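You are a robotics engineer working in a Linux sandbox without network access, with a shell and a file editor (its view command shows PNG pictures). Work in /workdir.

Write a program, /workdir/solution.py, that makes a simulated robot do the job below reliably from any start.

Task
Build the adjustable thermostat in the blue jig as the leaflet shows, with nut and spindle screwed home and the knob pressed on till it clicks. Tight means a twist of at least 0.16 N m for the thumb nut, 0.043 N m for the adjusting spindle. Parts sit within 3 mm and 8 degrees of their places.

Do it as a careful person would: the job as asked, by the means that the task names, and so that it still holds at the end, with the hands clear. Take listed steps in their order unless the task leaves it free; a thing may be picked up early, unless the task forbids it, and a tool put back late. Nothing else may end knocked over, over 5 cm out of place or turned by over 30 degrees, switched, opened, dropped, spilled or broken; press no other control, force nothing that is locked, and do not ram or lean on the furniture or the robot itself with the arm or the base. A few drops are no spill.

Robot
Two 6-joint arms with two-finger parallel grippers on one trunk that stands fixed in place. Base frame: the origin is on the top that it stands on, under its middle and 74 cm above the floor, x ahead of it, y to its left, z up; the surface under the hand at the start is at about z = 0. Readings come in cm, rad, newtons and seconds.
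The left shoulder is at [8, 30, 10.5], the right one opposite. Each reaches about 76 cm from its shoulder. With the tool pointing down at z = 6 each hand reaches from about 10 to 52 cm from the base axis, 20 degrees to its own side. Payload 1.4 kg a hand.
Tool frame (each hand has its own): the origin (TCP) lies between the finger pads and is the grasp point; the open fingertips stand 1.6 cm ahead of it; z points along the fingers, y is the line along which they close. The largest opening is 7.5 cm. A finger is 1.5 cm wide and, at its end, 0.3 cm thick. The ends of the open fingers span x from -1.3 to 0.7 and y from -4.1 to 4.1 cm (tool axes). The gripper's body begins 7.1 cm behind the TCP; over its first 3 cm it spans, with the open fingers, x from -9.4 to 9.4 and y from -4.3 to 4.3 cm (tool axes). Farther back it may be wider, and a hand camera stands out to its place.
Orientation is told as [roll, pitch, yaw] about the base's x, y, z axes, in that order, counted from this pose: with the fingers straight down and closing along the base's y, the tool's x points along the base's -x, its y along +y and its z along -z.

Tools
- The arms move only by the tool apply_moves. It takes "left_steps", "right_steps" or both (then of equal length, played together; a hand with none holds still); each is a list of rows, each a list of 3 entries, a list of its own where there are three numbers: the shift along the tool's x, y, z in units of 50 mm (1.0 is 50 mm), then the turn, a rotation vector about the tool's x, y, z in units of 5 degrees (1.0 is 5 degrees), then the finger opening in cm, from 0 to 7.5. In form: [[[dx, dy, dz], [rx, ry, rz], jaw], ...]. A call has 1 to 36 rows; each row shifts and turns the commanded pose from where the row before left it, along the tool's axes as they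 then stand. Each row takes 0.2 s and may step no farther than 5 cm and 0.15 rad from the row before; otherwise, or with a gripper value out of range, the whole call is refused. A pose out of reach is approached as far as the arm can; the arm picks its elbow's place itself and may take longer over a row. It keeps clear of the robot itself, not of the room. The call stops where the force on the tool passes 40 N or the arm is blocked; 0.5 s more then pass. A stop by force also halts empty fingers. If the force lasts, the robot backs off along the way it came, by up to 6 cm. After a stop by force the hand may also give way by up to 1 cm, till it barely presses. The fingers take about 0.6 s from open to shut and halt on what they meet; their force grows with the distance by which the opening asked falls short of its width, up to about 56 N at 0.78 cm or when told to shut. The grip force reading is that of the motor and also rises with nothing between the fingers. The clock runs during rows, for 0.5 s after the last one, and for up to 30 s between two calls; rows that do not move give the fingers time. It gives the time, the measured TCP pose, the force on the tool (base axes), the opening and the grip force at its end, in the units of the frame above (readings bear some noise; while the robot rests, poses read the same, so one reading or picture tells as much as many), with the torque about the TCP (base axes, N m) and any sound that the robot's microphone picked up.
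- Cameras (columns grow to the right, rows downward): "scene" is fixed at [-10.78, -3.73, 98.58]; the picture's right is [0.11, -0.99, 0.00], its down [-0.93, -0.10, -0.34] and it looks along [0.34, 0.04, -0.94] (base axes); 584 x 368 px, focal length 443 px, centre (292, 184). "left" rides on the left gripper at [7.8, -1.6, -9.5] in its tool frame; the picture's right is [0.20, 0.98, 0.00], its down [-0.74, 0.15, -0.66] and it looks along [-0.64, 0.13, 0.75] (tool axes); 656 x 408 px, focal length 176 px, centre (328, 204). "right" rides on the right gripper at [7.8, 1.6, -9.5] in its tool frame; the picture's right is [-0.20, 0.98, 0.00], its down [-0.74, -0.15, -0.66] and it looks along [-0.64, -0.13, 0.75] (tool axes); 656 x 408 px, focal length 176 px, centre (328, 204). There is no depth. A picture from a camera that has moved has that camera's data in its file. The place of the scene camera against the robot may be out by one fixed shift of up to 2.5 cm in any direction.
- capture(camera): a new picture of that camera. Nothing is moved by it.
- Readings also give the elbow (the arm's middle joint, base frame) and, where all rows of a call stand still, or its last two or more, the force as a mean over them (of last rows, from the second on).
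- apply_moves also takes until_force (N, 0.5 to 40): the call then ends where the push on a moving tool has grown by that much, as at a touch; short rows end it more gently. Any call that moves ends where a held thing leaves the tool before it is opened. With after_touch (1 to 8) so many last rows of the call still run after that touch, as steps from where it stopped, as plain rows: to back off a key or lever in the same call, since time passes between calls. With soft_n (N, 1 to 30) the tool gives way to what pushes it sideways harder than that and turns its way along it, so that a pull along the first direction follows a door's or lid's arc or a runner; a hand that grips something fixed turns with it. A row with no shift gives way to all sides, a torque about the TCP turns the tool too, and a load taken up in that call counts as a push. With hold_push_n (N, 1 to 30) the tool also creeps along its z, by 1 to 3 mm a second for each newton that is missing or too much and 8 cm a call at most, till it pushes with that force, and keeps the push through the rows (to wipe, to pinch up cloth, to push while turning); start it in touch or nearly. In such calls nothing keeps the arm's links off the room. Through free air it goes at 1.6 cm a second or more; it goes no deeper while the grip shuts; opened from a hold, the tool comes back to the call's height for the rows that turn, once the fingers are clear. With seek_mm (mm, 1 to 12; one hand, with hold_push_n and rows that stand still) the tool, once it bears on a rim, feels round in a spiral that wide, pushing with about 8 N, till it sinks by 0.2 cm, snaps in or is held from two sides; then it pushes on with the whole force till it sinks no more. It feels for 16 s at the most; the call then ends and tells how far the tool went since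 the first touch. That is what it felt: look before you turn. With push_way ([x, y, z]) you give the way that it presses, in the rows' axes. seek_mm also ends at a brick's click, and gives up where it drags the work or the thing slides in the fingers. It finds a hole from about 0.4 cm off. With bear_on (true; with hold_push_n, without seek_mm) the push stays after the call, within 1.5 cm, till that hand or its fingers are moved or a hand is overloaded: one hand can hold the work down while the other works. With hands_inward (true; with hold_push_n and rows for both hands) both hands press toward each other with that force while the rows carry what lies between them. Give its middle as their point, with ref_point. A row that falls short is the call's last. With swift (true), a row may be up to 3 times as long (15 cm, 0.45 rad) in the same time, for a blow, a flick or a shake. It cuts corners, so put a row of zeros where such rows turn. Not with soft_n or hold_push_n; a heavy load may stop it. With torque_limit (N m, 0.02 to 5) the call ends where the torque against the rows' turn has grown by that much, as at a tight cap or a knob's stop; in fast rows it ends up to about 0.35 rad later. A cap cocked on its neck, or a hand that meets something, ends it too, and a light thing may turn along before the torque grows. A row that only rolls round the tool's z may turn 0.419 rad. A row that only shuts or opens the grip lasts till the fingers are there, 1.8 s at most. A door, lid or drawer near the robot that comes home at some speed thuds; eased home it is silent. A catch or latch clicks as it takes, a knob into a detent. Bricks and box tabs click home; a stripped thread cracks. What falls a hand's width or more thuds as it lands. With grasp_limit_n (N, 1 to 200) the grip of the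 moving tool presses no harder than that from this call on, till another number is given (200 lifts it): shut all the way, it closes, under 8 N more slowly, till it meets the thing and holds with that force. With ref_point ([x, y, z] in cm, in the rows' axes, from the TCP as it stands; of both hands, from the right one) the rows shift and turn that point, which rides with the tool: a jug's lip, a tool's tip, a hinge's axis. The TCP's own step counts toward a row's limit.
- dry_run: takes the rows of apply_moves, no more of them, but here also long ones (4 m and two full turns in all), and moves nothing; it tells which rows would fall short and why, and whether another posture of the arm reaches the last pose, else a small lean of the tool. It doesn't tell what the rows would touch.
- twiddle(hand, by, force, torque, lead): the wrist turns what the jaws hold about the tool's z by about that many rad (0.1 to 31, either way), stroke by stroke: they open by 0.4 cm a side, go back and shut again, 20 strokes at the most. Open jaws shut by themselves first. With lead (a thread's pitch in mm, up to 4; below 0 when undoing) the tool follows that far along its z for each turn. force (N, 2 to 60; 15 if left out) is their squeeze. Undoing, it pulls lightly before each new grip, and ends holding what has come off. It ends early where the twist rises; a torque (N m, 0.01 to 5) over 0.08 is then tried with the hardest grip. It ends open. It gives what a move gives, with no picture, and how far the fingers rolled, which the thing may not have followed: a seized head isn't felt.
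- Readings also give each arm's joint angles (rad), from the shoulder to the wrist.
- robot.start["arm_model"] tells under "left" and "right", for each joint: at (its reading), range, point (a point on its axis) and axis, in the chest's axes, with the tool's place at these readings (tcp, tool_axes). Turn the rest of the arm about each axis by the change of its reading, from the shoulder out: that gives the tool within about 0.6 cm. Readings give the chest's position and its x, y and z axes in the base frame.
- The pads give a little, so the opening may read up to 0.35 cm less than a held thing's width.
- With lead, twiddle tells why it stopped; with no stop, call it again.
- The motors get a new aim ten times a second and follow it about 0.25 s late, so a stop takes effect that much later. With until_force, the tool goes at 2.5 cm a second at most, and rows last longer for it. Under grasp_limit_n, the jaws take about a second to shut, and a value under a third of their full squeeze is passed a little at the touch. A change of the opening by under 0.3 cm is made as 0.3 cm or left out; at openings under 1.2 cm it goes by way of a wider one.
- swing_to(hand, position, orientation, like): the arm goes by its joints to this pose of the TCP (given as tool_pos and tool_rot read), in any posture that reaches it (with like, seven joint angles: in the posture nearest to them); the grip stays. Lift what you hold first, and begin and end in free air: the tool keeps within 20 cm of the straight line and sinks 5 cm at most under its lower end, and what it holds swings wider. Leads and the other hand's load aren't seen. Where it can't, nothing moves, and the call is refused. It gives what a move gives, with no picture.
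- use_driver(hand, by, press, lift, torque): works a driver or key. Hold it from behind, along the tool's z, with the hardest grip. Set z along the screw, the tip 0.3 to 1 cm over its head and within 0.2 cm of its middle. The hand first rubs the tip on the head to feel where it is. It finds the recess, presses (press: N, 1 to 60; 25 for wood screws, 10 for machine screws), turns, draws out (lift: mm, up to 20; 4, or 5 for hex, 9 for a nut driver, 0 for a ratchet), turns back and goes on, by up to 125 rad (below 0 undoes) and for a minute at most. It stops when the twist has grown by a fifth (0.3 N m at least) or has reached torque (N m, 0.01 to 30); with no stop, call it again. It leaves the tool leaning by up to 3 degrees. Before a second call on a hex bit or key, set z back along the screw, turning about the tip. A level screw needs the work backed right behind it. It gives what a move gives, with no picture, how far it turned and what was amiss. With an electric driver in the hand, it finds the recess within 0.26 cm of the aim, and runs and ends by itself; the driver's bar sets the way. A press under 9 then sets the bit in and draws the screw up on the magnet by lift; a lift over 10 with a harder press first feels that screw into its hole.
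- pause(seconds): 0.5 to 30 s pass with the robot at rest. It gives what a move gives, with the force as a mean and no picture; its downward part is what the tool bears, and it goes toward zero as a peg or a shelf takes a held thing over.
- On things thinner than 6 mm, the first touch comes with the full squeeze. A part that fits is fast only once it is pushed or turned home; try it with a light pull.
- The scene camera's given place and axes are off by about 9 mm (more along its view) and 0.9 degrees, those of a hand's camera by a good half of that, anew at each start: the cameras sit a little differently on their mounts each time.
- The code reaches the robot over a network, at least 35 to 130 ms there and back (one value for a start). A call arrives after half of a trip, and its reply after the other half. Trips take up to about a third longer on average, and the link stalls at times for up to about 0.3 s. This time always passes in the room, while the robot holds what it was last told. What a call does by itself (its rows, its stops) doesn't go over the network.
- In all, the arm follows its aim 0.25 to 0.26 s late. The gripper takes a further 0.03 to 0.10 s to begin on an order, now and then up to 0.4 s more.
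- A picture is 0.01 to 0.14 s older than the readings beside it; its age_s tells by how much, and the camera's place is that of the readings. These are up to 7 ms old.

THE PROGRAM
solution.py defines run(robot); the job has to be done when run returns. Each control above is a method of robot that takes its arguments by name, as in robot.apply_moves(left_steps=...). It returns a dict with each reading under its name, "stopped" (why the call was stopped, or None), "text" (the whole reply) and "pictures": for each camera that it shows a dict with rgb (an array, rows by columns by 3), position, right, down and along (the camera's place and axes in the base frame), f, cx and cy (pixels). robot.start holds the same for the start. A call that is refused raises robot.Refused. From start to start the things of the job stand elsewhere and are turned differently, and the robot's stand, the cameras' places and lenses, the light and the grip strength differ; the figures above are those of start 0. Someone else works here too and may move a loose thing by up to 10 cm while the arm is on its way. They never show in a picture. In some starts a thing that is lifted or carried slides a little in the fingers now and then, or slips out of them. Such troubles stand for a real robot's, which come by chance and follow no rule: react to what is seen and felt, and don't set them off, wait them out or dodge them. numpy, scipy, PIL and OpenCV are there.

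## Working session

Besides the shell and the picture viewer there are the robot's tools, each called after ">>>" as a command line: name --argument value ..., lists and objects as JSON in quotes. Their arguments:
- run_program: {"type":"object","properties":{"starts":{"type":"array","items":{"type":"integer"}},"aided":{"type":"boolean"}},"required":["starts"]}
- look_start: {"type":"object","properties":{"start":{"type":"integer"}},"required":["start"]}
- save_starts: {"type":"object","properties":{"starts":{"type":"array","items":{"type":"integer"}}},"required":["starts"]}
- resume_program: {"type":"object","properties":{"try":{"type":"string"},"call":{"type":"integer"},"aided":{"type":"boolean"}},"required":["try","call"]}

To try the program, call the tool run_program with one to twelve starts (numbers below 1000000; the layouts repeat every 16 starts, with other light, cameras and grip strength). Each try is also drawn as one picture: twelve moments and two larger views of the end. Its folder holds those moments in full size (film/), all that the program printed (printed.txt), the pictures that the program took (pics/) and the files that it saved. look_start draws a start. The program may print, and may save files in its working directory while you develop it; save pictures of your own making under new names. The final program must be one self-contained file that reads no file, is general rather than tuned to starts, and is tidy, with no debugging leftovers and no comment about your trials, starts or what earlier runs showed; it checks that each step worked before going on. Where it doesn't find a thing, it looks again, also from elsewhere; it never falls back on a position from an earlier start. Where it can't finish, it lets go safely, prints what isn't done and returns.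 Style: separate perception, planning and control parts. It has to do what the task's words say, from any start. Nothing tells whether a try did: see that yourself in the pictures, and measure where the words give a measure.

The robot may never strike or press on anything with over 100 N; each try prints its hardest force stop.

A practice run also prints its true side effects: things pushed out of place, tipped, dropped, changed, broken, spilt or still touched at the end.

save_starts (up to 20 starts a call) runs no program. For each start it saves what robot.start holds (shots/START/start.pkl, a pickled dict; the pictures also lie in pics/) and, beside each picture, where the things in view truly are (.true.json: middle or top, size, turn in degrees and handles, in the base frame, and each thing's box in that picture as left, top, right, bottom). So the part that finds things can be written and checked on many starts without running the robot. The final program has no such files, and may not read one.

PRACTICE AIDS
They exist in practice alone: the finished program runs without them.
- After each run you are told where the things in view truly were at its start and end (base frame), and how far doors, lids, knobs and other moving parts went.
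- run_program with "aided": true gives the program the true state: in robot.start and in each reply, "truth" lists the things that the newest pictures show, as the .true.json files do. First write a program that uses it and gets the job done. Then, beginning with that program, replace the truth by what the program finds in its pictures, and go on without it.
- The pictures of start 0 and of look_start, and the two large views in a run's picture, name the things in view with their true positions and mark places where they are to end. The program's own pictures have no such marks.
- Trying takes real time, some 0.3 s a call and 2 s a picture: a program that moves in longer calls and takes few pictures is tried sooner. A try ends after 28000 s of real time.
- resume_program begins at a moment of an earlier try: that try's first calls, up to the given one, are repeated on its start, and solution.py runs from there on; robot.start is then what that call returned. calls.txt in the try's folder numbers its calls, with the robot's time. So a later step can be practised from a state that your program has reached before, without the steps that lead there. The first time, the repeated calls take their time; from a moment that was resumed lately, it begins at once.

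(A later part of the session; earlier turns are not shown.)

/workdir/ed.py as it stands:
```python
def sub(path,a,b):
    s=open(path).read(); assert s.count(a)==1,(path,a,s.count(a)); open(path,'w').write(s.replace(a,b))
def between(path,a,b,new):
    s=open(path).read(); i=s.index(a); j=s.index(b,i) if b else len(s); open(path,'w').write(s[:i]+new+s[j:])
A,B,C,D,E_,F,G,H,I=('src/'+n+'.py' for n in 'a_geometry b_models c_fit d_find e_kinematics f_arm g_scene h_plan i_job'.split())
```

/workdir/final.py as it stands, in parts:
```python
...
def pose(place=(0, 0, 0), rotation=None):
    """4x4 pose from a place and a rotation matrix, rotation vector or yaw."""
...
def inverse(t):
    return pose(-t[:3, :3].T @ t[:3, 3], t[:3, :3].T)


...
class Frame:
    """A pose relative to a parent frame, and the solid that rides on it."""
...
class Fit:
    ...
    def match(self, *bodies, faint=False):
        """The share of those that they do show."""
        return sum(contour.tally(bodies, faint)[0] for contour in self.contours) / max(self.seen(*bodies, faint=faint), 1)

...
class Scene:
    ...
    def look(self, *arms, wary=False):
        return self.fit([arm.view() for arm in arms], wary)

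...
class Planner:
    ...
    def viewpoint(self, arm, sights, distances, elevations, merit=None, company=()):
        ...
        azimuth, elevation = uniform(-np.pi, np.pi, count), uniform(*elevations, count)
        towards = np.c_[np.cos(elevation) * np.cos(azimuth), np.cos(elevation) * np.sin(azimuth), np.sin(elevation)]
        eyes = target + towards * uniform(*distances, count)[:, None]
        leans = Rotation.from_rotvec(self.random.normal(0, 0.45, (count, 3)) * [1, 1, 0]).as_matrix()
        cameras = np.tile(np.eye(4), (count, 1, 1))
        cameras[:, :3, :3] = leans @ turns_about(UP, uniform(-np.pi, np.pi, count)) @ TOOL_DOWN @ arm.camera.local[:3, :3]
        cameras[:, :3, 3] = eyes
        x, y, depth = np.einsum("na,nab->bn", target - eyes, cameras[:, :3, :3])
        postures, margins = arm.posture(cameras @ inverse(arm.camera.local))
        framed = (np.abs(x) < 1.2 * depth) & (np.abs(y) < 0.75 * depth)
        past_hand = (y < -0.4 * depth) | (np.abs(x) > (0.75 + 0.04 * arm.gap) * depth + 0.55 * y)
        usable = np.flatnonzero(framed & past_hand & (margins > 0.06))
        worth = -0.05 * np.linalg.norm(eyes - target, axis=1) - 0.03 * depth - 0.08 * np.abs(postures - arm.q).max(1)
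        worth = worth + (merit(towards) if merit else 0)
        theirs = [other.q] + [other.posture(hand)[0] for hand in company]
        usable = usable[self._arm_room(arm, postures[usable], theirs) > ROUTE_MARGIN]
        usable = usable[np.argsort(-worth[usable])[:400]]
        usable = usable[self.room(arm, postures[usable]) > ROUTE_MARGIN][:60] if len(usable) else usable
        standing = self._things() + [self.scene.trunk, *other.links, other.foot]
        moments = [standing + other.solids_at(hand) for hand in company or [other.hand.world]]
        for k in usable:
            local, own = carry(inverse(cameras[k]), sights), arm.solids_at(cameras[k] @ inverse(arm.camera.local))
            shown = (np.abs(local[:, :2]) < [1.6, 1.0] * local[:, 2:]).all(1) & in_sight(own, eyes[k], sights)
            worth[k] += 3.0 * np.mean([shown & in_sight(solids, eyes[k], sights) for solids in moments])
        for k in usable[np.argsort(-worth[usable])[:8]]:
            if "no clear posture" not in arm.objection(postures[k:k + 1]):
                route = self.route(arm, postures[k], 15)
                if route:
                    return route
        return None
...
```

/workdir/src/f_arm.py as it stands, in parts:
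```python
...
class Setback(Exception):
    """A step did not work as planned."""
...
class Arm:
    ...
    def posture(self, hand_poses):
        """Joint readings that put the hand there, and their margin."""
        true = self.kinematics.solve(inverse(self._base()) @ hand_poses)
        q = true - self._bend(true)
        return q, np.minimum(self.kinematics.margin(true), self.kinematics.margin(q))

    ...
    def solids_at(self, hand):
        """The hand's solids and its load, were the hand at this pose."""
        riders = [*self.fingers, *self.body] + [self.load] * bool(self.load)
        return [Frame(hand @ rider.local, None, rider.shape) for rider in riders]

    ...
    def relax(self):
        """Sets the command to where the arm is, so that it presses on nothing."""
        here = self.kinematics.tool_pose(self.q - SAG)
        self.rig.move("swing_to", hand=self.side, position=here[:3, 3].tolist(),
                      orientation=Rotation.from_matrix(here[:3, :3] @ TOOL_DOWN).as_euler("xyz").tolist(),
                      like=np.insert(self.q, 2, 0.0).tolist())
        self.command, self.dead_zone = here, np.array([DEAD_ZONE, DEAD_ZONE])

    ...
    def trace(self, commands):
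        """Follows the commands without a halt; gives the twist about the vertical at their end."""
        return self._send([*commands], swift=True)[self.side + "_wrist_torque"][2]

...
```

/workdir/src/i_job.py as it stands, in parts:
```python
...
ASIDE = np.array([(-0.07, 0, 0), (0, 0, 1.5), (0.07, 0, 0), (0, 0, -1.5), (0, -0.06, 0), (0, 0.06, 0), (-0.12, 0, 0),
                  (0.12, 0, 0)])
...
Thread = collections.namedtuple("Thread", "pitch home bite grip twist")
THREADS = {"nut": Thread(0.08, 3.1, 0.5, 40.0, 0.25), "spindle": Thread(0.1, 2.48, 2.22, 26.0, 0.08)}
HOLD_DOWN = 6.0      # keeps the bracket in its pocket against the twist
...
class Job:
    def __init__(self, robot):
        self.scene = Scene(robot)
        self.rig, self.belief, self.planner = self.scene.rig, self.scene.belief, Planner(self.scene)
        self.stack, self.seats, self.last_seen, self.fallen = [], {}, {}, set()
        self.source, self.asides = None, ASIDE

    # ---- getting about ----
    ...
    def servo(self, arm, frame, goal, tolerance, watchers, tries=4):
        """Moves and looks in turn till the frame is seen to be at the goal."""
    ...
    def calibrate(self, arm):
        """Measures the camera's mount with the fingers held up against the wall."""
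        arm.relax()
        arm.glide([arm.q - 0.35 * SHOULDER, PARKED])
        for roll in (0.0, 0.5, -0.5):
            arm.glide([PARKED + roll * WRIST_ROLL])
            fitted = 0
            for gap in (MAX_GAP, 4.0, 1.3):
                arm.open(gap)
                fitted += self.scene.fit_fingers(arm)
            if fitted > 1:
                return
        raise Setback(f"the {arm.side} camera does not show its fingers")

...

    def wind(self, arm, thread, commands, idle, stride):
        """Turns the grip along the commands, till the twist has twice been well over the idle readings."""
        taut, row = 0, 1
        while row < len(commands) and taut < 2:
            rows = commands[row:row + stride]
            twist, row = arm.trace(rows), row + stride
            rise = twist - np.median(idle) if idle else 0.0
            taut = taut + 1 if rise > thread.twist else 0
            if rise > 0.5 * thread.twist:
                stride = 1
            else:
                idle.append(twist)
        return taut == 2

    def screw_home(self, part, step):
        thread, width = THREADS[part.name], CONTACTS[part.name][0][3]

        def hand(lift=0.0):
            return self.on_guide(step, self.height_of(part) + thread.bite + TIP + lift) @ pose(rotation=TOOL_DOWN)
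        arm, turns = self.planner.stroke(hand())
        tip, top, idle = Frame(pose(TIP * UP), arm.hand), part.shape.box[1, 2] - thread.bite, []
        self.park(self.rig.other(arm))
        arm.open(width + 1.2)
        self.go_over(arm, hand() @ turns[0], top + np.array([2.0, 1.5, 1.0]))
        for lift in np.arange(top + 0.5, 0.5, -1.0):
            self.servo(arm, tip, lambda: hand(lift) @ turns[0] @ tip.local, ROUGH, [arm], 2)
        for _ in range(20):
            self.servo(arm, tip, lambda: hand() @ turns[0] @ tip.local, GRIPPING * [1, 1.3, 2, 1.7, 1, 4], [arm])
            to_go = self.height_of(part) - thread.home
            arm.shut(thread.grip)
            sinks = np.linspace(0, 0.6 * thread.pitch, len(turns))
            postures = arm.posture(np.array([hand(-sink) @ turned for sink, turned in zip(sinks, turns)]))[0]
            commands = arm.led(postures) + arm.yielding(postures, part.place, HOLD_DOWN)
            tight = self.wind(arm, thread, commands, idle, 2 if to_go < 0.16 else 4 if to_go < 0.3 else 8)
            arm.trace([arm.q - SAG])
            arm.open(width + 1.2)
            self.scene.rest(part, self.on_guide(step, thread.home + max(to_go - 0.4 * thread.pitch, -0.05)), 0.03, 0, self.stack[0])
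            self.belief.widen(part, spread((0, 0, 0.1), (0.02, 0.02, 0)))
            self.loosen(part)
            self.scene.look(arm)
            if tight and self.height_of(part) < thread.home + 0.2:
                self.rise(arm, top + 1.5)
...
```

```bash
cd /workdir; cat src/g_scene.py
```

```text
from f_arm import *
from d_find import *
# =============================================================================
# Perception: the scene
# =============================================================================

SLIDE = np.array([0.4, 0.02, 0.3, 0.06, 0.18, 0.03])      # how a part may slide and turn between the pads


class Scene:
    """Everything that is known to be on the table, kept up to date from pictures."""

    def __init__(self, robot):
        self.belief = Belief()
        self.rig = Rig(robot, self.belief)
        self.fixtures, self.parts, self.leaflets = {}, [], []
        self.strangers = np.zeros(CELLS.shape[:2], bool)
        self.to_strangers = np.zeros(CELLS.shape[:2])      # till it has been seen, anything may stand anywhere
        self.trunk = Frame(np.eye(4), None, SHAPES["trunk"])

    @property
    def things(self):
        return [*self.fixtures.values(), *self.parts]

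    @property
    def robot_solids(self):
        return [self.trunk] + [solid for arm in self.rig.arms for solid in arm.solids]

    def add_part(self, name, where, level=True):
        part = Frame(where, None, SHAPES[name], name)
        self.parts.append(part)
        self.rest(part, where, 0.2, 0.07)
        if not level:
            self.belief.widen(part, spread((0, 0, 0.15), (0.06, 0.06, 0)), np.eye(3))
        elif name in PLATES:
            self.belief.widen(part, spread((0, 0, 0.03), (0.02, 0.02, 0)))
        return part

    def rest(self, part, where, shift, angle, parent=None):
        """Notes that the part lies level there, give or take so much sideways and about the vertical."""
        part.put(where, parent)
        spun = part.name in ROUND and abs(where[2, 2]) > 0.98
        self.belief.reset(part, spread((shift, shift, 0.015), (0.004, 0.004, 1e-4 if spun else angle)), np.eye(3))

    # ---- following things ----

    def _fit(self, views, things, **options):
        sightings = []
        for view in views:
            back = inverse(view.camera.world)
            near = [thing for thing in things for middle in [carry(back, thing.middle)]
                    if middle[2] > -thing.shape.radius and np.linalg.norm(middle) < 20 + 4 * thing.shape.radius]
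            sightings.append((view, near or things[:3]))
        robot = self.robot_solids if not views[0].solids else []
        return Fit(self.belief, sightings, self.things + self.leaflets + robot, **options)

    def _fit_hands(self, views, things):
        """Fits the views to things at rest; a hand whose view does not match gets a second try with more doubt."""
        before, fixtures = self.belief.snapshot(), list(self.fixtures.values())
        fit = self._fit(views, things)
        astray = [contour.view.camera.parent for contour in fit.contours
                  for found, count in [contour.tally(fixtures)] if count > 50 and found < 0.65 * count]
        if astray:
            first = self.belief.snapshot()
            self.belief.restore(before)
            for hand in astray:
                self.belief.widen(hand, spread(0.4, 0.02))
            second = self._fit(views, things)
            if second.match(*fixtures) > fit.match(*fixtures) + 0.08:
                return second
            self.belief.restore(first)
        return fit

    def relocate(self, part, views, fit, pivot, doubt, lead=40):
        """Moves the part to where it shows plainly better than in this fit, within a doubt about a pivot."""
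        best, need = self.belief.snapshot(), fit.evidence(part) + lead
        for where in fit.rivals(part, pivot, doubt):
            part.put(where, part.parent)
            self.belief.reset(part, spread(0.03, 0.015))
            trial = self._fit(views, [part], only=[part])
            if trial.evidence(part) > need and trial.match(part, faint=True) > 0.66:
                best, need, fit = self.belief.snapshot(), trial.evidence(part), trial
        self.belief.restore(best)
        return fit

    def fit(self, views, wary=False):
        """Brings the belief in line with these views of the present moment: first the hands, then their loads.

        A load is suspected of having slid if it matches badly, or if one is `wary`."""
        loads = {arm.load: arm for arm in self.rig.arms if arm.load}
        fit = self._fit_hands(views, [thing for thing in self.things if thing not in loads])
        for part, arm in loads.items():
            held = self._fit(views, [part])
            if held.seen(part, faint=True) > 40 and (wary or held.match(part, faint=True) < 0.6):
                held = self.relocate(part, views, held, arm.hand.world @ pose((0.12, 0, TIP - 0.3)), SLIDE)
            fit.contours += held.contours
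        return fit

    def look(self, *arms, wary=False):
        return self.fit([arm.view() for arm in arms], wary)

    @staticmethod
    def shown(fit, part):
        return fit.match(part) / CLARITY.get(part.name, 1.0)

    def fit_fingers(self, arm):
        """Finds how the camera sits on its hand from the fingers' outline; tells whether that has worked."""
        view, before = arm.view(), self.belief.snapshot()
        offsets = np.random.default_rng(0).multivariate_normal(np.zeros(6), self.belief.of(arm.camera), 12)
        for offset in (np.zeros(6), *offsets):
            arm.camera.nudge(offset)
            if Fit(self.belief, [(view, arm.fingers)], arm.body).match(*arm.fingers) > 0.75:
                return True
            self.belief.restore(before)
        return False

    # ---- finding things ----

    def keep_view(self, arm):
        """A frozen view whose camera stays in the belief, so that it can be fitted later."""
        view = arm.view().freeze(self.robot_solids)
        self.belief.reset(view.camera, spread(0.0, 0.0))
        self.belief.mix(view.camera, 0.0, arm.hand, twist_rates(arm.camera.local))
        self.belief.mix(view.camera, 1.0, arm.camera, np.eye(6))
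        return view

    def frozen_views(self, *arms):
        views = [arm.view() for arm in arms]
        self.fit(views)
        return [view.freeze(self.robot_solids) for view in views]

    def still(self, arm):
        return Still(*self.frozen_views(arm), [*self.fixtures.values(), *self.leaflets])

    def measure(self, part, where, views):
        """Fits the part afresh to frozen views, starting from this pose."""
        self.rest(part, where, 0.04, 0.04, part.parent)
        lean = 0.06 if part.name == "pin" else 0.02
        self.belief.widen(part, spread((0, 0, 0.05), (lean, lean, 0)))
        return self._fit(views, [part])

    def find_scenery(self, views, least_match):
        """Finds the fixtures and the leaflets in kept views; the arms' faults come out with them."""
        fixtures = {name: Frame(np.eye(4), None, SHAPES[name], name) for name in LEVELS}
        for fixture in fixtures.values():
            self.belief.reset(fixture, spread((2, 2, 1e-3), (1e-4, 1e-4, 0.05)))
        before = self.belief.snapshot()
        for _ in range(4):
            found = find_fixtures([Still(view) for view in views])
            if len(found) < len(fixtures):
                break
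            self.belief.covariance = before[0].copy()
            for name, where in found.items():
                fixtures[name].put(where)
            fit = Fit(self.belief, [(view, list(fixtures.values())) for view in views])
            if min(fit.match(fixture) for fixture in fixtures.values()) > least_match:
                self.fixtures, self.leaflets = fixtures, find_leaflets([Still(view) for view in views])
                return True
        self.belief.restore(before)
        return False

    def identify(self, stills, name, area, least_score, fallen):
        """Adds the part where the stills show it best; gives it, or None, and places that need a closer look."""
        for still in stills:
            still.blot_out(self.parts)
        props = self.things if fallen else []
        places = resting_places(area, list(self.fixtures.values()), SHAPES[name], props)
        guesses = [guess._replace(score=guess.score - 0.1 * at_cells(self.strangers, guess.where[:3, 3]))
                   for guess in guess_part(stills, name, places, self.things + self.leaflets, props)]
        guesses.sort(key=lambda guess: -guess.score)
        if not guesses or guesses[0].score < least_score:
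            return None, [guess.where for guess in guesses[:2] if guess.score > POSSIBLE]
        best = guesses[0]
        rivals = [guess.where for guess in guesses[1:3] if guess.score > best.score - 0.12
                  and (name != "spacer" or np.linalg.norm(twist_between(guess.where, best.where)[:3]) < 2)]
        sure = best.score > SURE and not rivals and not fallen
        return self.add_part(name, best.where, best.level), [] if sure else [best.where, *rivals]

    def note_strangers(self, stills):
        for still in stills:
            still.blot_out(self.parts)
        self.strangers = find_strangers(stills, self.things + self.leaflets)
        self.to_strangers = distances_to(self.strangers)
```

```bash
cd /workdir; cp -r src old/src_0410; cat > e_tmp.py <<'EOF'
from ed import *
sub(H,'''        postures, margins = arm.posture(cameras @ inverse(arm.camera.local))
''','''        hands = cameras @ inverse(arm.camera.local)
        postures, margins = arm.posture(hands)
        in_front = (hands[:, 0, 3] > 2.0) & (np.abs(postures[:, 0]) < 1.9)
''')
sub(H,'np.flatnonzero(framed & past_hand & (margins > 0.06))','np.flatnonzero(in_front & framed & past_hand & (margins > 0.06))')
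sub(H,'arm.solids_at(cameras[k] @ inverse(arm.camera.local))','arm.solids_at(hands[k])')
between(I,'    def wind(','    def screw_home(','''    def wind(self, arm, thread, commands, stride):
        """Turns the grip along the commands, till two of the last readings are well over the idle twist."""
        twists, row = self.twists[thread], 1
        while row < len(commands):
            twists.append(arm.trace(commands[row:row + stride]))
            rises, row = np.array(twists[-4:]) - np.median(twists), row + stride
            if (rises > thread.twist).sum() > 1 and rises[-1] > 0.5 * thread.twist:
                return True
            if rises[-1] > 0.5 * thread.twist:
                stride = 1
        return False

''')
sub(I,'''        tip, top, idle = Frame(pose(TIP * UP), arm.hand), part.shape.box[1, 2] - thread.bite, []
''','''        tip, top = Frame(pose(TIP * UP), arm.hand), part.shape.box[1, 2] - thread.bite
''')
sub(I,'self.wind(arm, thread, commands, idle, 2 if','self.wind(arm, thread, commands, 2 if')
sub(I,'''        for _ in range(20):
            self.servo(arm, tip, lambda: hand() @''','''        for _ in range(20):
            if self.scene.look(arm).match(part, faint=True) < 0.42:
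                raise Setback(f"the {part.name} is not where it was")
            self.servo(arm, tip, lambda: hand() @''')
sub(I,'''            arm.relax()
            self.scene.look(arm)
        raise Setback(f"the {part.name} does not come tight")''','''            arm.relax()
        raise Setback(f"the {part.name} does not come tight")''')
sub(I,'self.source, self.asides = None, ASIDE\n','self.source, self.asides, self.twists = None, ASIDE, collections.defaultdict(list)\n')
sub(I,'Thread(0.08, 3.1, 0.5, 40.0, 0.25)','Thread(0.08, 3.1, 0.5, 40.0, 0.22)')
EOF
./py e_tmp.py; grep -n "def wind" -A50 src/i_job.py | head -60; grep -h "WIND" runs/039_start*/log.txt runs/029_start*/log.txt | awk '/h 2\./' | cut -c1-150 | head -120
```

```text
406:    def wind(self, arm, thread, commands, stride):
407-        """Turns the grip along the commands, till two of the last readings are well over the idle twist."""
408-        twists, row = self.twists[thread], 1
409-        while row < len(commands):
410-            twists.append(arm.trace(commands[row:row + stride]))
411-            rises, row = np.array(twists[-4:]) - np.median(twists), row + stride
412-            if (rises > thread.twist).sum() > 1 and rises[-1] > 0.5 * thread.twist:
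413-                return True
414-            if rises[-1] > 0.5 * thread.twist:
415-                stride = 1
416-        return False
417-
418-    def screw_home(self, part, step):
419-        thread, width = THREADS[part.name], CONTACTS[part.name][0][3]
420-
421-        def hand(lift=0.0):
422-            return self.on_guide(step, self.height_of(part) + thread.bite + TIP + lift) @ pose(rotation=TOOL_DOWN)
423-        arm, turns = self.planner.stroke(hand())
424-        tip, top = Frame(pose(TIP * UP), arm.hand), part.shape.box[1, 2] - thread.bite
425-        self.park(self.rig.other(arm))
426-        arm.open(width + 1.2)
427-        self.go_over(arm, hand() @ turns[0], top + np.array([2.0, 1.5, 1.0]))
428-        for lift in np.arange(top + 0.5, 0.5, -1.0):
429-            self.servo(arm, tip, lambda: hand(lift) @ turns[0] @ tip.local, ROUGH, [arm], 2)
430-        for _ in range(20):
431-            if self.scene.look(arm).match(part, faint=True) < 0.42:
432-                raise Setback(f"the {part.name} is not where it was")
433-            self.servo(arm, tip, lambda: hand() @ turns[0] @ tip.local, GRIPPING * [1, 1.3, 2, 1.7, 1, 4], [arm])
434-            to_go = self.height_of(part) - thread.home
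435-            arm.shut(thread.grip)
436-            sinks = np.linspace(0, 0.6 * thread.pitch, len(turns))
437-            postures = arm.posture(np.array([hand(-sink) @ turned for sink, turned in zip(sinks, turns)]))[0]
438-            commands = arm.led(postures) + arm.yielding(postures, part.place, HOLD_DOWN)
439-            tight = self.wind(arm, thread, commands, 2 if to_go < 0.16 else 4 if to_go < 0.3 else 8)
440-            arm.trace([arm.q - SAG])
441-            arm.open(width + 1.2)
442-            self.scene.rest(part, self.on_guide(step, thread.home + max(to_go - 0.4 * thread.pitch, -0.05)), 0.03, 0, self.stack[0])
443-            self.belief.widen(part, spread((0, 0, 0.1), (0.02, 0.02, 0)))
444-            self.loosen(part)
445-            self.scene.look(arm)
446-            if tight and self.height_of(part) < thread.home + 0.2:
447-                self.rise(arm, top + 1.5)
448-                return True
449-            row = np.abs(postures[:, 5] - arm.q[5]).argmin()
450-            arm.trace(arm.led(arm.posture(hand(0.1) @ turns[max(row, 1)::-1])[0]))
451-            arm.relax()
452-        raise Setback(f"the {part.name} does not come tight")
453-
454-    # ---- the steps ----
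455-
456-    def examine(self, part, seat, views, arm, least_extra):
[3134 2735s] WIND False 8 h 2.96 [0.07, 0.06] T[27.5, 0.3, 7.0] -107/0 z[4.7, 9.4]
[3145 2770s] WIND False 8 h 2.91 [0.02, 0.02] T[27.5, 0.3, 7.0] 37/0 z[4.6, 9.3]
[3156 2807s] WIND False 8 h 2.85 [0.03, 0.06] T[27.5, 0.3, 6.9] -177/0 z[4.6, 9.3]
[3174 2864s] WIND False 8 h 2.78 [0.08, 0.05, 0.02, 0.04, 0.03, 0.05, 0.04, 0.04, 0.06] T[27.5, 0.3, 6.9] -31/0 z[4.5, 9.2]
[3187 2909s] WIND False 4 h 2.73 [0.04, 0.04, 0.03, 0.08] T[27.5, 0.4, 6.8] 114/0 z[4.4, 9.1]
[3201 2950s] WIND False 4 h 2.66 [0.05, 0.04, 0.05, 0.07] T[27.5, 0.4, 6.7] -104/0 z[4.4, 9.1]
[3218 2994s] WIND False 2 h 2.61 [0.04, 0.03, 0.06, 0.07, 0.03, 0.04, 0.08, 0.05] T[27.5, 0.4, 6.7] 40/0 z[4.3, 9.0]
[3235 3033s] WIND False 2 h 2.55 [0.06, 0.03, 0.07, 0.05, 0.0, 0.06, 0.08, 0.11] T[27.5, 0.4, 6.6] -175/0 z[4.3, 9.0]
[3247 3052s] WIND True 2 h 2.49 [0.21, 0.13] T[27.5, 0.4, 6.6] 175/0 z[4.3, 9.0]
[2947 3031s] WIND False 8 h 2.96 [0.02, 0.04] T[22.5, 5.3, 7.0] -67/0 z[4.7, 9.4]
[2959 3058s] WIND False 8 h 2.90 [0.01, 0.01] T[22.5, 5.3, 7.0] 76/0 z[4.6, 9.3]
[2971 3085s] WIND False 8 h 2.84 [0.04, 0.02] T[22.5, 5.3, 6.9] -141/0 z[4.6, 9.3]
[2985 3118s] WIND False 4 h 2.77 [0.04, 0.05, 0.04, 0.01] T[22.5, 5.3, 6.8] 3/0 z[4.5, 9.2]
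[2999 3150s] WIND False 4 h 2.72 [0.01, 0.01, 0.03, 0.0] T[22.4, 5.3, 6.8] 148/0 z[4.4, 9.1]
[3022 3201s] WIND False 4 h 2.66 [0.07, 0.01, 0.01, 0.01, 0.02, -0.01, 0.08, 0.03, 0.06, 0.04, 0.02, 0.01, 0.02] T[22.5, 5.3, 6.7] -67/0 z[4.4, 9.1]
[3041 3243s] WIND False 2 h 2.60 [0.03, 0.02, 0.01, 0.06, 0.06, -0.01, 0.07, 0.0, 0.07] T[22.5, 5.3, 6.7] 77/0 z[4.3, 9.0]
[3066 3296s] WIND False 2 h 2.55 [0.08, 0.05, 0.04, 0.05, 0.07, 0.01, 0.07, -0.02, 0.04, 0.04, 0.05, 0.02, 0.07, 0.05, 0.1] T[22.5, 5.3, 6.6] -141/0 z
[3078 3315s] WIND True 2 h 2.48 [0.15, 0.32] T[22.5, 5.4, 6.6] -144/1 z[4.3, 9.0]
[3893 3025s] WIND False 8 h 2.97 [0.03, 0.05] T[22.5, 5.3, 7.0] 32/0 z[4.7, 9.4]
[3904 3071s] WIND False 8 h 2.91 [0.01, 0.04] T[22.5, 5.3, 7.0] 178/0 z[4.6, 9.3]
[3915 3117s] WIND False 8 h 2.84 [0.05, 0.03] T[22.4, 5.3, 6.9] -36/0 z[4.6, 9.3]
[3927 3164s] WIND False 8 h 2.79 [0.04, 0.07] T[22.4, 5.3, 6.9] 109/0 z[4.5, 9.2]
[3947 3241s] WIND False 4 h 2.73 [0.03, 0.09, 0.01, 0.04, 0.02, 0.03, 0.04, 0.07, 0.05, 0.05] T[22.4, 5.3, 6.8] -108/0 z[4.4, 9.1]
[3960 3296s] WIND False 4 h 2.68 [0.02, 0.01, 0.05, 0.03] T[22.5, 5.3, 6.7] 36/0 z[4.4, 9.1]
[3977 3370s] WIND False 2 h 2.61 [0.04, 0.05, 0.04, 0.03, 0.02, 0.0, 0.04, 0.0] T[22.4, 5.3, 6.7] -177/0 z[4.3, 9.0]
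[3996 3449s] WIND False 2 h 2.56 [0.02, 0.01, 0.03, 0.04, 0.02, 0.06, 0.05, 0.09] T[22.4, 5.3, 6.6] -30/0 z[4.3, 9.0]
[4007 3483s] WIND True 2 h 2.49 [0.18, 0.14] T[22.5, 5.4, 6.6] -43/0 z[4.3, 9.0]
[4506 3497s] WIND False 8 h 2.93 [0.01, 0.03] T[22.4, 10.3, 7.0] -96/0 z[4.7, 9.4]
[4517 3540s] WIND False 8 h 2.88 [0.01, 0.05] T[22.4, 10.3, 7.0] 46/0 z[4.6, 9.3]
[4530 3584s] WIND False 8 h 2.82 [0.02, 0.03] T[22.4, 10.4, 6.9] -170/0 z[4.6, 9.3]
[4543 3638s] WIND False 4 h 2.75 [0.02, 0.04, 0.05, 0.06] T[22.4, 10.4, 6.8] -27/0 z[4.5, 9.2]
[4557 3690s] WIND False 4 h 2.69 [0.02, 0.03, 0.02, -0.01] T[22.4, 10.4, 6.8] 115/0 z[4.4, 9.1]
[4580 3779s] WIND False 2 h 2.64 [0.05, 0.07, 0.05, 0.02, 0.01, 0.01, 0.03, 0.03, 0.04, 0.03, 0.04, 0.04, 0.03, 0.04] T[22.4, 10.4, 6.7] -105/0 z[4.4,
[4606 3863s] WIND False 2 h 2.57 [0.04, 0.01, 0.05, 0.07, 0.03, 0.03, 0.06, 0.05, 0.06, 0.03, 0.02, 0.03] T[22.4, 10.4, 6.7] 38/1 z[4.3, 9.0]
[4626 3931s] WIND False 2 h 2.51 [0.06, 0.02, 0.04, 0.04, 0.01, 0.03, 0.04, 0.16] T[22.4, 10.4, 6.6] -170/1 z[4.3, 9.0]
[4638 3958s] WIND True 2 h 2.44 [0.13, 0.23] T[22.5, 10.4, 6.6] -170/1 z[4.3, 9.0]
[2959 2750s] WIND False 8 h 2.95 [0.02, 0.04] T[27.5, 0.4, 7.0] 130/0 z[4.7, 9.4]
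[2971 2803s] WIND False 8 h 2.89 [0.04, 0.04] T[27.4, 0.4, 7.0] -85/1 z[4.6, 9.3]
[2984 2862s] WIND False 8 h 2.84 [0.04, 0.06] T[27.5, 0.4, 6.9] 60/0 z[4.6, 9.3]
[2997 2927s] WIND False 4 h 2.77 [0.01, 0.05, 0.05, 0.07] T[27.5, 0.4, 6.8] -156/0 z[4.5, 9.2]
[3010 2982s] WIND False 4 h 2.71 [0.05, 0.06, 0.05, 0.05] T[27.5, 0.4, 6.8] -12/0 z[4.4, 9.1]
[3023 3031s] WIND False 4 h 2.66 [0.05, 0.01, 0.02, 0.04] T[27.5, 0.4, 6.7] 130/0 z[4.4, 9.1]
[3040 3098s] WIND False 2 h 2.59 [0.05, 0.02, 0.03, 0.04, 0.03, 0.07, 0.0, 0.08] T[27.5, 0.4, 6.7] -87/0 z[4.3, 9.0]
[3058 3168s] WIND False 2 h 2.52 [0.06, 0.06, 0.05, 0.05, 0.05, 0.02, 0.06, 0.09] T[27.5, 0.4, 6.6] 60/0 z[4.2, 9.0]
[3071 3207s] WIND True 2 h 2.47 [0.21, 0.13, 0.27, 0.16] T[27.5, 0.4, 6.6] 57/0 z[4.3, 9.0]
[3799 3420s] WIND False 8 h 2.98 [0.08, 0.06] T[27.4, 0.4, 7.0] -19/0 z[4.7, 9.4]
[3811 3471s] WIND False 8 h 2.91 [0.05, 0.04] T[27.5, 0.4, 7.0] 126/0 z[4.6, 9.3]
[3823 3520s] WIND False 8 h 2.85 [0.04, 0.07] T[27.5, 0.4, 6.9] -90/0 z[4.6, 9.3]
[3835 3564s] WIND False 8 h 2.79 [0.02, 0.06] T[27.5, 0.4, 6.9] 54/0 z[4.5, 9.2]
[3848 3618s] WIND False 4 h 2.73 [0.05, 0.02, 0.05, 0.06] T[27.4, 0.3, 6.8] -160/0 z[4.4, 9.1]
[3861 3672s] WIND False 4 h 2.68 [0.05, 0.07, 0.03, 0.06] T[27.5, 0.3, 6.7] -18/0 z[4.4, 9.1]
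[3879 3748s] WIND False 2 h 2.62 [0.04, 0.06, 0.03, 0.04, 0.02, 0.05, 0.04, 0.08] T[27.4, 0.4, 6.7] 125/0 z[4.3, 9.0]
[3898 3826s] WIND False 2 h 2.56 [0.03, 0.05, 0.03, 0.02, 0.04, 0.03, 0.04, 0.16] T[27.4, 0.4, 6.6] -90/1 z[4.2, 9.0]
[3909 3855s] WIND True 2 h 2.49 [0.28, 0.18] T[27.5, 0.4, 6.6] -93/1 z[4.3, 9.0]
[3834 3483s] WIND False 8 h 2.96 [0.02, 0.02] T[22.5, 0.3, 7.0] 22/0 z[4.7, 9.4]
[3847 3525s] WIND False 8 h 2.90 [0.02, 0.06] T[22.5, 0.3, 7.0] 167/0 z[4.6, 9.3]
[3858 3567s] WIND False 8 h 2.84 [0.02, 0.04] T[22.5, 0.3, 6.9] -50/0 z[4.6, 9.3]
[3872 3617s] WIND False 4 h 2.78 [0.06, 0.04, 0.03, -0.02] T[22.5, 0.3, 6.9] 94/0 z[4.5, 9.2]
[3885 3672s] WIND False 4 h 2.72 [0.03, 0.03, 0.01, 0.0] T[22.5, 0.3, 6.8] -121/0 z[4.4, 9.1]
[3901 3725s] WIND False 4 h 2.66 [0.0, 0.04, 0.06, -0.03] T[22.5, 0.3, 6.7] 26/0 z[4.4, 9.1]
[3919 3790s] WIND False 2 h 2.61 [0.01, 0.03, 0.03, 0.05, 0.02, 0.04, 0.04, 0.03] T[22.5, 0.3, 6.7] 173/0 z[4.3, 9.0]
[3942 3876s] WIND False 2 h 2.55 [0.03, 0.07, 0.02, 0.03, 0.03, 0.03, 0.04, 0.04, 0.02, 0.04, -0.05, 0.06, -0.02, 0.08] T[22.5, 0.4, 6.6] -41/0 z[4.3,
[3953 3899s] WIND True 2 h 2.49 [0.14, 0.24] T[22.5, 0.4, 6.6] -58/1 z[4.3, 9.0]
[3456 2969s] WIND False 8 h 2.97 [0.04, 0.06] T[22.5, 5.4, 7.0] -128/0 z[4.7, 9.4]
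[3469 3011s] WIND False 8 h 2.90 [0.03, 0.03] T[22.5, 5.4, 7.0] 13/0 z[4.6, 9.3]
[3480 3054s] WIND False 8 h 2.84 [0.05, 0.07] T[22.5, 5.4, 6.9] 156/0 z[4.6, 9.3]
[3493 3098s] WIND False 8 h 2.79 [0.05, 0.05] T[22.5, 5.3, 6.8] -60/0 z[4.5, 9.2]
[3506 3146s] WIND False 4 h 2.73 [0.03, -0.01, 0.05, 0.05] T[22.5, 5.3, 6.8] 84/0 z[4.4, 9.1]
[3519 3195s] WIND False 4 h 2.67 [0.02, 0.05, 0.06, 0.0] T[22.5, 5.3, 6.7] -132/0 z[4.4, 9.1]
[3537 3257s] WIND False 2 h 2.60 [0.05, 0.03, 0.02, 0.03, 0.05, 0.05, 0.03, 0.07] T[22.5, 5.3, 6.7] 11/0 z[4.3, 9.0]
[3554 3321s] WIND False 2 h 2.55 [0.02, 0.04, 0.02, 0.05, 0.02, 0.0, 0.02, 0.19] T[22.5, 5.3, 6.6] 154/0 z[4.3, 9.0]
[3566 3346s] WIND True 2 h 2.49 [0.15, 0.29] T[22.5, 5.3, 6.6] 153/1 z[4.3, 9.0]
[3769 3569s] WIND False 8 h 2.96 [0.03, 0.01] T[22.5, 15.4, 7.0] 156/0 z[4.7, 9.4]
[3791 3621s] WIND False 8 h 2.91 [0.03, 0.05] T[22.5, 15.3, 7.0] -62/0 z[4.6, 9.3]
[3815 3670s] WIND False 8 h 2.84 [0.05, 0.03] T[22.5, 15.3, 6.9] 80/0 z[4.6, 9.3]
[3837 3718s] WIND False 8 h 2.78 [0.01, -0.01] T[22.5, 15.3, 6.9] -135/0 z[4.5, 9.2]
[3859 3776s] WIND False 4 h 2.72 [0.04, 0.03, -0.02, 0.04] T[22.5, 15.3, 6.8] 10/0 z[4.4, 9.1]
[3887 3836s] WIND False 4 h 2.66 [0.05, 0.04, 0.02, 0.07] T[22.5, 15.3, 6.7] 155/0 z[4.4, 9.1]
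[3921 3915s] WIND False 2 h 2.60 [0.05, 0.04, 0.06, 0.03, 0.02, 0.04, 0.08, 0.06, 0.05] T[22.5, 15.3, 6.7] -64/1 z[4.3, 9.0]
[3951 4007s] WIND False 2 h 2.54 [0.07, 0.04, 0.07, 0.04, 0.05, 0.06, 0.02, 0.01, 0.05, 0.02, 0.08, 0.04, 0.07, 0.07, 0.16] T[22.5, 15.3, 6.6] 80/0 z[
[3963 4040s] WIND True 2 h 2.48 [0.11, 0.22, 0.17] T[22.5, 15.3, 6.6] 80/1 z[4.3, 9.0]
[3092 3038s] WIND False 8 h 2.96 [0.02, 0.02] T[27.5, -4.7, 7.0] 20/0 z[4.7, 9.4]
[3104 3079s] WIND False 8 h 2.89 [0.06, -0.01] T[27.5, -4.7, 7.0] 166/0 z[4.6, 9.3]
[3115 3118s] WIND False 8 h 2.84 [0.04, 0.01] T[27.5, -4.7, 6.9] -48/0 z[4.6, 9.3]
[3130 3165s] WIND False 4 h 2.77 [0.06, 0.02, 0.04, 0.03] T[27.5, -4.7, 6.9] 97/0 z[4.5, 9.2]
[3144 3211s] WIND False 4 h 2.71 [0.04, 0.05, 0.05, 0.07] T[27.5, -4.7, 6.8] -119/0 z[4.4, 9.1]
[3157 3254s] WIND False 4 h 2.66 [0.02, 0.02, 0.04, 0.02] T[27.4, -4.7, 6.7] 24/1 z[4.4, 9.1]
[3176 3312s] WIND False 2 h 2.59 [0.04, 0.03, 0.0, 0.03, -0.01, 0.03, 0.08, 0.04, 0.05] T[27.5, -4.7, 6.7] 168/0 z[4.3, 9.0]
[3198 3382s] WIND False 2 h 2.54 [0.01, 0.02, 0.03, 0.07, 0.05, 0.05, 0.05, 0.02, 0.07, 0.06, 0.07, 0.1] T[27.5, -4.7, 6.6] -46/0 z[4.3, 9.0]
[3210 3407s] WIND True 2 h 2.48 [0.21, 0.13] T[27.5, -4.7, 6.6] -56/0 z[4.2, 9.0]
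[3151 2944s] WIND False 8 h 2.97 [0.02, 0.02] T[22.5, 5.3, 7.0] -62/1 z[4.7, 9.4]
[3165 2971s] WIND False 8 h 2.91 [0.01, 0.03] T[22.5, 5.3, 7.0] 82/0 z[4.6, 9.3]
[3176 2997s] WIND False 8 h 2.85 [0.02, 0.03] T[22.5, 5.3, 6.9] -134/1 z[4.6, 9.3]
[3187 3025s] WIND False 8 h 2.79 [0.04, 0.01] T[22.5, 5.3, 6.9] 10/0 z[4.5, 9.2]
[3204 3060s] WIND False 4 h 2.72 [0.03, 0.04, 0.02, 0.04] T[22.5, 5.3, 6.8] 154/0 z[4.4, 9.1]
[3218 3093s] WIND False 4 h 2.66 [0.02, 0.03, 0.02, 0.0] T[22.5, 5.3, 6.7] -60/0 z[4.4, 9.1]
[3235 3135s] WIND False 2 h 2.60 [0.05, 0.02, 0.03, 0.06, 0.02, 0.05, 0.03, 0.01] T[22.5, 5.3, 6.7] 84/0 z[4.3, 9.0]
[3255 3177s] WIND False 2 h 2.54 [0.04, 0.03, 0.01, 0.01, 0.03, 0.02, 0.05, 0.12] T[22.5, 5.3, 6.6] -131/1 z[4.3, 9.0]
[3267 3197s] WIND True 2 h 2.48 [0.12, 0.24] T[22.5, 5.3, 6.6] -139/1 z[4.3, 9.0]
[1971 2433s] WIND False 8 h 2.98 [0.03, 0.05] T[22.5, 5.3, 7.0] -56/1 z[4.7, 9.4]
[1983 2478s] WIND False 8 h 2.92 [0.03, 0.06] T[22.5, 5.3, 7.0] 91/0 z[4.6, 9.3]
[1994 2520s] WIND False 8 h 2.85 [0.06, 0.02] T[22.5, 5.3, 6.9] -122/0 z[4.6, 9.3]
[2005 2561s] WIND False 8 h 2.80 [0.0, 0.08] T[22.5, 5.3, 6.9] 24/0 z[4.5, 9.2]
[2018 2607s] WIND False 4 h 2.74 [0.0, 0.03, 0.05, 0.06] T[22.5, 5.3, 6.8] 169/0 z[4.4, 9.1]
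[2032 2654s] WIND False 4 h 2.69 [0.04, 0.01, -0.01, 0.04] T[22.5, 5.3, 6.7] -46/0 z[4.4, 9.1]
[2050 2722s] WIND False 2 h 2.63 [0.02, 0.01, 0.0, 0.01, 0.04, 0.01, 0.04, 0.05] T[22.4, 5.3, 6.7] 96/0 z[4.3, 9.0]
[2068 2790s] WIND False 2 h 2.57 [0.05, 0.01, 0.0, 0.02, 0.04, 0.06, 0.03, 0.09] T[22.4, 5.3, 6.6] -117/0 z[4.3, 9.0]
[2080 2816s] WIND True 2 h 2.52 [0.19, 0.17] T[22.5, 5.3, 6.6] -133/1 z[4.3, 9.0]
[1975 2360s] WIND False 8 h 2.96 [0.01, 0.02] T[27.4, 0.3, 7.0] 6/0 z[4.7, 9.4]
[1986 2385s] WIND False 8 h 2.91 [0.05, 0.02] T[27.4, 0.3, 7.0] 149/0 z[4.6, 9.3]
[1997 2410s] WIND False 8 h 2.86 [0.01, 0.04] T[27.4, 0.3, 6.9] -66/0 z[4.6, 9.3]
[2009 2437s] WIND False 8 h 2.79 [0.01, 0.03] T[27.4, 0.3, 6.9] 80/0 z[4.5, 9.2]
[2022 2467s] WIND False 4 h 2.73 [0.04, 0.01, 0.01, 0.01] T[27.4, 0.3, 6.8] -135/0 z[4.4, 9.1]
[2039 2504s] WIND False 4 h 2.67 [0.04, 0.03, 0.08, 0.03, 0.03, 0.04, 0.04] T[27.4, 0.3, 6.7] 8/0 z[4.4, 9.1]
[2061 2549s] WIND False 2 h 2.62 [0.06, 0.06, 0.02, 0.07, 0.01, 0.04, 0.07, 0.04, 0.03, 0.03, 0.05, 0.02] T[27.4, 0.3, 6.7] 149/0 z[4.3, 9.0]
[2078 2587s] WIND False 2 h 2.55 [0.03, 0.01, 0.01, 0.02, 0.0, 0.04, 0.03, 0.09] T[27.4, 0.3, 6.6] -65/0 z[4.3, 9.0]
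[2091 2608s] WIND True 2 h 2.49 [0.18, 0.11, 0.21, 0.12] T[27.5, 0.3, 6.6] -73/0 z[4.3, 9.0]
[2063 2839s] WIND False 8 h 2.97 [0.01, 0.0] T[22.5, 5.3, 7.0] -62/0 z[4.7, 9.4]
[2074 2882s] WIND False 8 h 2.91 [0.04, 0.01] T[22.5, 5.3, 7.0] 84/0 z[4.6, 9.3]
[2085 2923s] WIND False 8 h 2.85 [0.03, 0.07] T[22.5, 5.3, 6.9] -132/0 z[4.6, 9.3]
```

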